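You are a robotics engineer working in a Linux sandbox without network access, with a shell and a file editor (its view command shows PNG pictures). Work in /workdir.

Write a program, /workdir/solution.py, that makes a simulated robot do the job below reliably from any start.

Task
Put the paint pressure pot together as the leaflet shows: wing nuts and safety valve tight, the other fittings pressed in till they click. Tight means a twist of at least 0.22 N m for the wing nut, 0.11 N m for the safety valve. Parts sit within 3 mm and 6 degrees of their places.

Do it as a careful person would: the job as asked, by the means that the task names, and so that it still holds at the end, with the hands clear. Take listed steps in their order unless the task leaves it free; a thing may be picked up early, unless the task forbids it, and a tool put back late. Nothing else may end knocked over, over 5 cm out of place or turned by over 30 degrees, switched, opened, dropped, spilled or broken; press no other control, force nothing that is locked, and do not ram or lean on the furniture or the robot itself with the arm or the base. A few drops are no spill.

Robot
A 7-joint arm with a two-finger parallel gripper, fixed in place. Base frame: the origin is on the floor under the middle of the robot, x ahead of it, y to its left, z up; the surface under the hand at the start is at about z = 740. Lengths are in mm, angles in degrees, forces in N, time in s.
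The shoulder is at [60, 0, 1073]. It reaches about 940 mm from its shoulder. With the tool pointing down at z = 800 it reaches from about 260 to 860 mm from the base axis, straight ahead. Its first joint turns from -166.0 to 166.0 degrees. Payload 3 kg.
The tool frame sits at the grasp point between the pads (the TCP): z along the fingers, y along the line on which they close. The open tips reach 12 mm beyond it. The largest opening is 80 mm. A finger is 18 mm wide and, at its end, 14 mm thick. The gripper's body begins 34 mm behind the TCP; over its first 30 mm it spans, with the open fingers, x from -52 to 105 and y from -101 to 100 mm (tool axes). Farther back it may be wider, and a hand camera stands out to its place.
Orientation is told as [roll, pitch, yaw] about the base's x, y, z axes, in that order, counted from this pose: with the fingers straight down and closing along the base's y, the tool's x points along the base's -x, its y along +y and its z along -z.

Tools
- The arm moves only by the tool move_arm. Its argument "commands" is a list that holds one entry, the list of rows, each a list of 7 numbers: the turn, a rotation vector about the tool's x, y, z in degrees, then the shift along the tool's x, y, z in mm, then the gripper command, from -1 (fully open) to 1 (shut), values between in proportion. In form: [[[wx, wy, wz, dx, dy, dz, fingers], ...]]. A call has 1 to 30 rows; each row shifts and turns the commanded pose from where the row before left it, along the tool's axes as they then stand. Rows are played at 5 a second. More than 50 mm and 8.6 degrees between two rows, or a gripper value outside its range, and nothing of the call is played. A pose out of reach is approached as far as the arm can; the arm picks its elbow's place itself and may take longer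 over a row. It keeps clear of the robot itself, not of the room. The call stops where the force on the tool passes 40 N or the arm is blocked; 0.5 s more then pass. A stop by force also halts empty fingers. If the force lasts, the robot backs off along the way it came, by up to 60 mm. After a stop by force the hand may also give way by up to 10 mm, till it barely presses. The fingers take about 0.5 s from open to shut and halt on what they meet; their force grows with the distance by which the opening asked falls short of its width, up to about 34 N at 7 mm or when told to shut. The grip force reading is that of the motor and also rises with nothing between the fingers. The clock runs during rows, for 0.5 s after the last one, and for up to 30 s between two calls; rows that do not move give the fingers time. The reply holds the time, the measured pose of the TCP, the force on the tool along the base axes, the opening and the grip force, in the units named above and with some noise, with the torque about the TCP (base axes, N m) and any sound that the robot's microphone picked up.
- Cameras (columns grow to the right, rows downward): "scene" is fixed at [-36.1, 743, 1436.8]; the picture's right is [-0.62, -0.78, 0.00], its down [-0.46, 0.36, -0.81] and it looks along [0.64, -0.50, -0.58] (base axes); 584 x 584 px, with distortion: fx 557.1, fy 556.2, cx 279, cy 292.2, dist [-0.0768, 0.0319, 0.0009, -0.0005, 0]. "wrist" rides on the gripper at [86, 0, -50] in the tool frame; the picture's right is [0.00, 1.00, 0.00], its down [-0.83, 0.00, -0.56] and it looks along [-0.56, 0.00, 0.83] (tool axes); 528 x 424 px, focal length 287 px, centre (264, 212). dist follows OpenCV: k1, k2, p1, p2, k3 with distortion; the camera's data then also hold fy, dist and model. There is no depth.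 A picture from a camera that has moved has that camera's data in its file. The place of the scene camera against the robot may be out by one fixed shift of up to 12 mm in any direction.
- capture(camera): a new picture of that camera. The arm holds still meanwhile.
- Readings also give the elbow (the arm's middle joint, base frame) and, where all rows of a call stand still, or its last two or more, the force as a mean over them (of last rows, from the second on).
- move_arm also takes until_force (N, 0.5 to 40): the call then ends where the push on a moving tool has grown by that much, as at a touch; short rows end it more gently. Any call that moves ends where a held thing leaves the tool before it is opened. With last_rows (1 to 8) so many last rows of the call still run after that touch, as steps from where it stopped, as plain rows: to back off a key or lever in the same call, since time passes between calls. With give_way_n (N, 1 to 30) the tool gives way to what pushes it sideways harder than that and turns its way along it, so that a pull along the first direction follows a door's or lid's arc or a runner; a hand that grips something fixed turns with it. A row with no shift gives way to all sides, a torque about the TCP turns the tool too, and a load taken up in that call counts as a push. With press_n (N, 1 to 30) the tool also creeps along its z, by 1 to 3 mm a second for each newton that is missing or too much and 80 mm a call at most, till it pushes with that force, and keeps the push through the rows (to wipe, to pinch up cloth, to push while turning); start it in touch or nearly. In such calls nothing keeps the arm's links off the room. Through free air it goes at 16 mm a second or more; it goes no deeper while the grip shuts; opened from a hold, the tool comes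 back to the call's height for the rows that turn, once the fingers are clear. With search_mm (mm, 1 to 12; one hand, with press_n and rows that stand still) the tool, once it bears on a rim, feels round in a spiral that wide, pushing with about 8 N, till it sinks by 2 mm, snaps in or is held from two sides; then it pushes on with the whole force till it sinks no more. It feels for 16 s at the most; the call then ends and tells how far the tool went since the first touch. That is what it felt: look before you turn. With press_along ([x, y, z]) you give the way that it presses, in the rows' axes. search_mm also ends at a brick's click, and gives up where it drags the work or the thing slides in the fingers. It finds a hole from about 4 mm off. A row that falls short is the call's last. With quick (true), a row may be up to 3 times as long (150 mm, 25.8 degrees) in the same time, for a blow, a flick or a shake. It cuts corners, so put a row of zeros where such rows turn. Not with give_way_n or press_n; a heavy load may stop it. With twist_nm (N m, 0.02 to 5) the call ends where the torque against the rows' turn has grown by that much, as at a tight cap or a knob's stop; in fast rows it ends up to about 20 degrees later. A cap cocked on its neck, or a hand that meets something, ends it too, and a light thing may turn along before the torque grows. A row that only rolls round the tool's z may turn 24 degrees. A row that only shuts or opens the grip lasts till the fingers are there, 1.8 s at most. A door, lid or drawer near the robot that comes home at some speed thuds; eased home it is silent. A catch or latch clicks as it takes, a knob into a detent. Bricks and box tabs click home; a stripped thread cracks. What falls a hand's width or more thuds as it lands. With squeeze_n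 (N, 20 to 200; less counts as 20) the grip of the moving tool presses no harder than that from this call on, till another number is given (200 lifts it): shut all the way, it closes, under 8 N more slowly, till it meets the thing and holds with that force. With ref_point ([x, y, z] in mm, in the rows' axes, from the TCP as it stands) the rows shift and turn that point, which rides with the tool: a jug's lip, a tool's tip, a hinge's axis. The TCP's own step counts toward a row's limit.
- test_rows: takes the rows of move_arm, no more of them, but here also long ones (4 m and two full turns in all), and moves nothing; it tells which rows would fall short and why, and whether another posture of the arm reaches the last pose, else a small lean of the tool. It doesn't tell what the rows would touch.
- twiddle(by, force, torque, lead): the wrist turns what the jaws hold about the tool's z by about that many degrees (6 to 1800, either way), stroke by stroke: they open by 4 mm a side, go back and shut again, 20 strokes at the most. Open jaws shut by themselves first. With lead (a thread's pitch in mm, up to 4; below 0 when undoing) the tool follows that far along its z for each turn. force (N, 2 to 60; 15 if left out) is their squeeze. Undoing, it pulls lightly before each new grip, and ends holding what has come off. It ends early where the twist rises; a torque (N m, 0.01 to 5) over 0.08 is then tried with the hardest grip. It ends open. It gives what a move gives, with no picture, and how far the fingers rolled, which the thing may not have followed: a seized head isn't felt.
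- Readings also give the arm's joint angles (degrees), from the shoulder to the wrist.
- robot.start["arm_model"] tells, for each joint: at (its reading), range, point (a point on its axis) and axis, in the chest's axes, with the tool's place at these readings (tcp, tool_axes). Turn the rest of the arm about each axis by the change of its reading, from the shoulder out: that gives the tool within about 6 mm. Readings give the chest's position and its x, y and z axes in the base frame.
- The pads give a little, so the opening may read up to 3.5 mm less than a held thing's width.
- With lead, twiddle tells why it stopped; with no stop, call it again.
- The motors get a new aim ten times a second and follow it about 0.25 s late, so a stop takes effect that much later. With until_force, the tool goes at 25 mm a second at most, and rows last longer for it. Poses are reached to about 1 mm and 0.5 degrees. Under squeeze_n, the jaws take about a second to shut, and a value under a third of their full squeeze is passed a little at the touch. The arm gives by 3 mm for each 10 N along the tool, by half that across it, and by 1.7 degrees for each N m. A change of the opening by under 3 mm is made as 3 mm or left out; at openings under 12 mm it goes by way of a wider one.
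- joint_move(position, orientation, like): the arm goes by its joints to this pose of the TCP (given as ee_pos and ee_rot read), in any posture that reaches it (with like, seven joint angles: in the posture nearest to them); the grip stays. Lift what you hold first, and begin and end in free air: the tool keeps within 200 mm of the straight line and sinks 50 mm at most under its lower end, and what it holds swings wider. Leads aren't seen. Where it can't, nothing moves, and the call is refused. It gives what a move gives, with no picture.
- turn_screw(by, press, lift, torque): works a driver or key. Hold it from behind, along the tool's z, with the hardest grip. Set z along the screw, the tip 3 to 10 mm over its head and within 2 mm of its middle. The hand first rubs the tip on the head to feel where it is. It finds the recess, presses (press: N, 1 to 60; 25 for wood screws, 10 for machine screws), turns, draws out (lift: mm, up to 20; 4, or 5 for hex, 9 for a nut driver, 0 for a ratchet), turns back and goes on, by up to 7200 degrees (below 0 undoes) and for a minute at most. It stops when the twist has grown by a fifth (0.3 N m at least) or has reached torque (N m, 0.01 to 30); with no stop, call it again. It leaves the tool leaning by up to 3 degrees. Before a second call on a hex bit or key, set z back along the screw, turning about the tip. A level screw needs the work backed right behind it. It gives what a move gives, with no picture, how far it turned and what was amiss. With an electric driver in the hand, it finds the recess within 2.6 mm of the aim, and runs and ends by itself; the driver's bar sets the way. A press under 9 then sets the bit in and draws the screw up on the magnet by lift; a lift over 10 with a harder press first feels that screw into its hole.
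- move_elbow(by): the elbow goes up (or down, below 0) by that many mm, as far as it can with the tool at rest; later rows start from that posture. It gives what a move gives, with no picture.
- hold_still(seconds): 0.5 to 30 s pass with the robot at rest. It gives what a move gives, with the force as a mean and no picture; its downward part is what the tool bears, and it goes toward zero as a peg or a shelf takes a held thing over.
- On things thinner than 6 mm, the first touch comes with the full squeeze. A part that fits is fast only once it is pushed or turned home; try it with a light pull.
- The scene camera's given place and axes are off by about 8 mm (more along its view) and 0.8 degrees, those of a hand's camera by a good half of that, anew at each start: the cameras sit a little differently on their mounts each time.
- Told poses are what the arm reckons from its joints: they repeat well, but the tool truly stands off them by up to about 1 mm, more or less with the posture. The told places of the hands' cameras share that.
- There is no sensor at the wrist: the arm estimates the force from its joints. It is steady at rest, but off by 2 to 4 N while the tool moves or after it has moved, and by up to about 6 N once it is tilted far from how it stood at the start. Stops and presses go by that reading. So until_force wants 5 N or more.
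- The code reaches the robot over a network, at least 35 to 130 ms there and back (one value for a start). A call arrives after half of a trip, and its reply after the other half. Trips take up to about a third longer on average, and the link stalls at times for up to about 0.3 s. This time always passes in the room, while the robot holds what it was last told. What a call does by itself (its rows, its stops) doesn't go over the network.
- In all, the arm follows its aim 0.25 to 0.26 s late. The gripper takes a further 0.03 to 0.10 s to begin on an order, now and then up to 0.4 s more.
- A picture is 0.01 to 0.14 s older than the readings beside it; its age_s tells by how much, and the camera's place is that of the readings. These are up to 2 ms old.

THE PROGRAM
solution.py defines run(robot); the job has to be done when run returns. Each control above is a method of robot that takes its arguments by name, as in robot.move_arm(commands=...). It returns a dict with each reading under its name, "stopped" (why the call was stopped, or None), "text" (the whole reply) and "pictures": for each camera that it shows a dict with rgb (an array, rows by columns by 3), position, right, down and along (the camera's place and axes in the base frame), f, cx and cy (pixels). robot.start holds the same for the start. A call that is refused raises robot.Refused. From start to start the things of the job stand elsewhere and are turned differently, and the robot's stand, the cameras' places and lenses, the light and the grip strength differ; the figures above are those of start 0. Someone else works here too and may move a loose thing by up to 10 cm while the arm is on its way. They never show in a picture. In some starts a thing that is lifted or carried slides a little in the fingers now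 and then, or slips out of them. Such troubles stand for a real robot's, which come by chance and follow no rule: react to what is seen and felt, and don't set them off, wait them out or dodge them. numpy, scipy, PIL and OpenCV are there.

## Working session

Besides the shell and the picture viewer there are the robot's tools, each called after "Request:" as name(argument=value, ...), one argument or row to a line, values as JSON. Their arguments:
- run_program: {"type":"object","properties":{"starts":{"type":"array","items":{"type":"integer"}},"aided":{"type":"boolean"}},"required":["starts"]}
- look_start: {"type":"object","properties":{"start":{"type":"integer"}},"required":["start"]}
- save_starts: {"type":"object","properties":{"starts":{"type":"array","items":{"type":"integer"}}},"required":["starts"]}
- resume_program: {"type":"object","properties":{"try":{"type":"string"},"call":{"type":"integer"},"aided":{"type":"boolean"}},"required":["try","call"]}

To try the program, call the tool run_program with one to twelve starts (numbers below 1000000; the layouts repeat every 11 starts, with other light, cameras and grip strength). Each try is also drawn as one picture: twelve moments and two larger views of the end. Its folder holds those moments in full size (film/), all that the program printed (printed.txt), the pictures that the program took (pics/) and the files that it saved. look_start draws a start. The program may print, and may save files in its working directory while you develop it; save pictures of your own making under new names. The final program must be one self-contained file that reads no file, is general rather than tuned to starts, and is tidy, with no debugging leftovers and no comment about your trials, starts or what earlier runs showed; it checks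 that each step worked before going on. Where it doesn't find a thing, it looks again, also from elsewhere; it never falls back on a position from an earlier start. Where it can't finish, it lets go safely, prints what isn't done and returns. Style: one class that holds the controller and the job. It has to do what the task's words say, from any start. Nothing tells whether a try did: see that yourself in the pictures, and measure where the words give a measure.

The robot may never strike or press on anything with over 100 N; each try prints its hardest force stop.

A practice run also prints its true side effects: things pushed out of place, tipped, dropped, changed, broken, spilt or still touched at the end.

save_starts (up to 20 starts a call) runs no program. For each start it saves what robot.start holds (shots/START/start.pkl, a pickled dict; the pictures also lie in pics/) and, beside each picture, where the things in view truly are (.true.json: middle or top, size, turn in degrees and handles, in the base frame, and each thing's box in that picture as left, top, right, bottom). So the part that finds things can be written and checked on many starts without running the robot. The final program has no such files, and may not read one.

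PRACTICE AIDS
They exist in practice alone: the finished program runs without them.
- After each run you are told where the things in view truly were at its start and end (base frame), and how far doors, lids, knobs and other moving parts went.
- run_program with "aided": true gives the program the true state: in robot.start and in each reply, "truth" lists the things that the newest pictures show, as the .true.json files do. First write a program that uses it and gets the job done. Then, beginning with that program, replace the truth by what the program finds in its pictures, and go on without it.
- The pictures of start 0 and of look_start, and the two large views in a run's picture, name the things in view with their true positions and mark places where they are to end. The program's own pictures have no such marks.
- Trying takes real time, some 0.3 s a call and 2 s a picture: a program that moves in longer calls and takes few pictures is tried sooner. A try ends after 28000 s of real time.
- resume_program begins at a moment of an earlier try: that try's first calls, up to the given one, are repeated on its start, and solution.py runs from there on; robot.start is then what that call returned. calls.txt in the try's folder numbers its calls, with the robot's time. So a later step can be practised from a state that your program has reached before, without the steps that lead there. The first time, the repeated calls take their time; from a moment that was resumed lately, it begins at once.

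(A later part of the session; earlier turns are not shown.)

View /tmp/m.png

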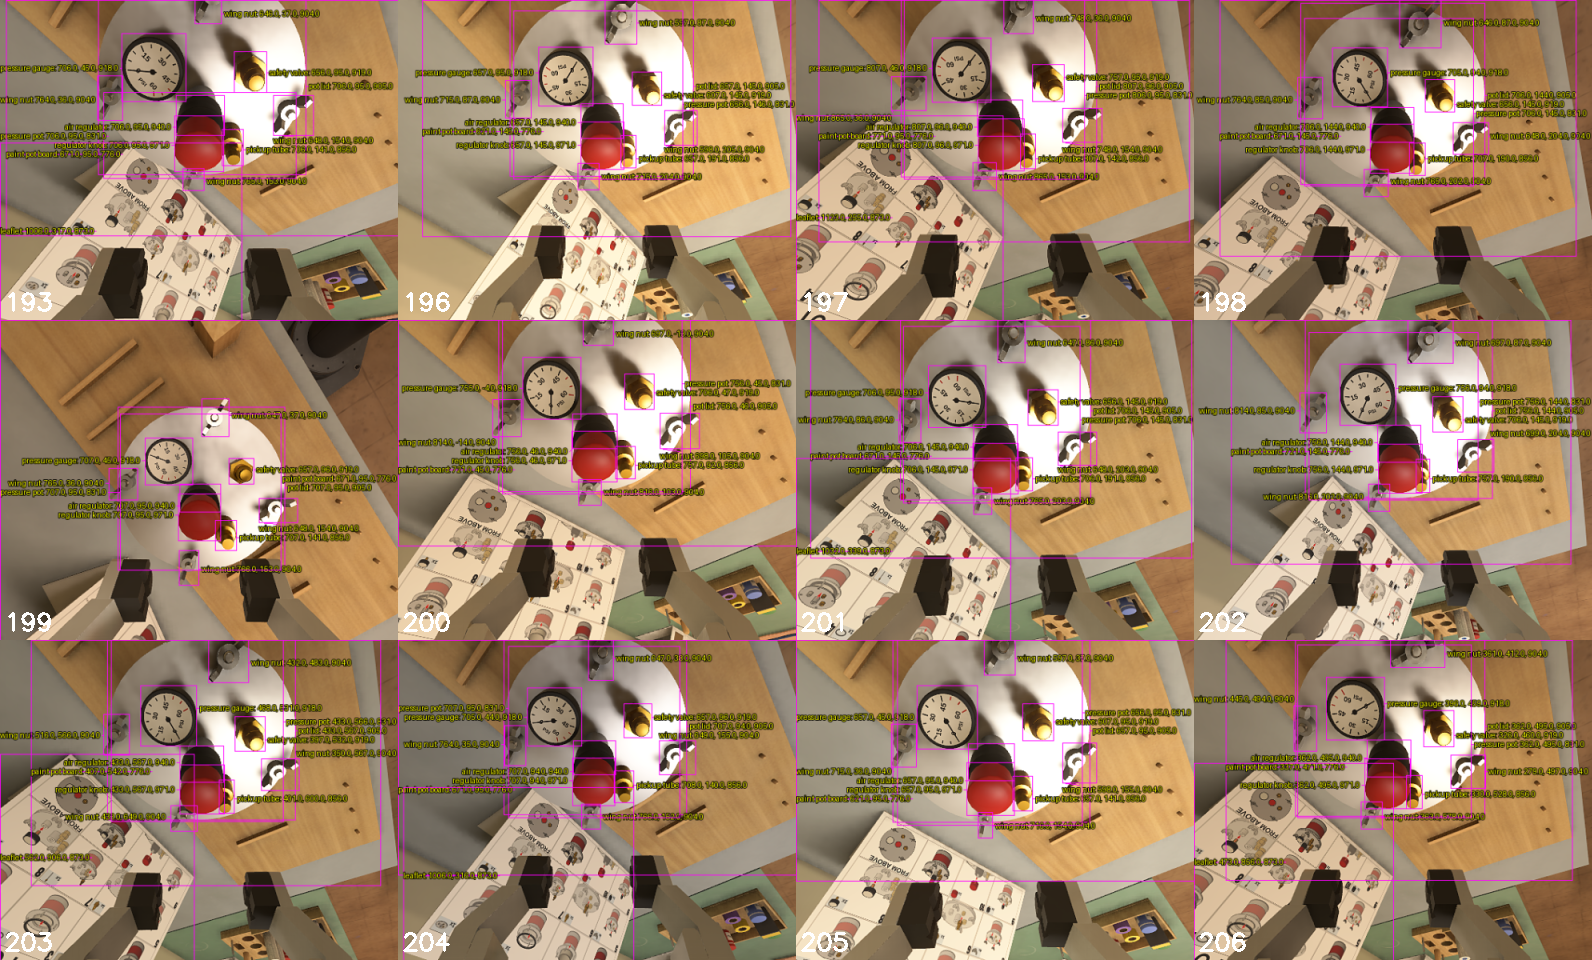

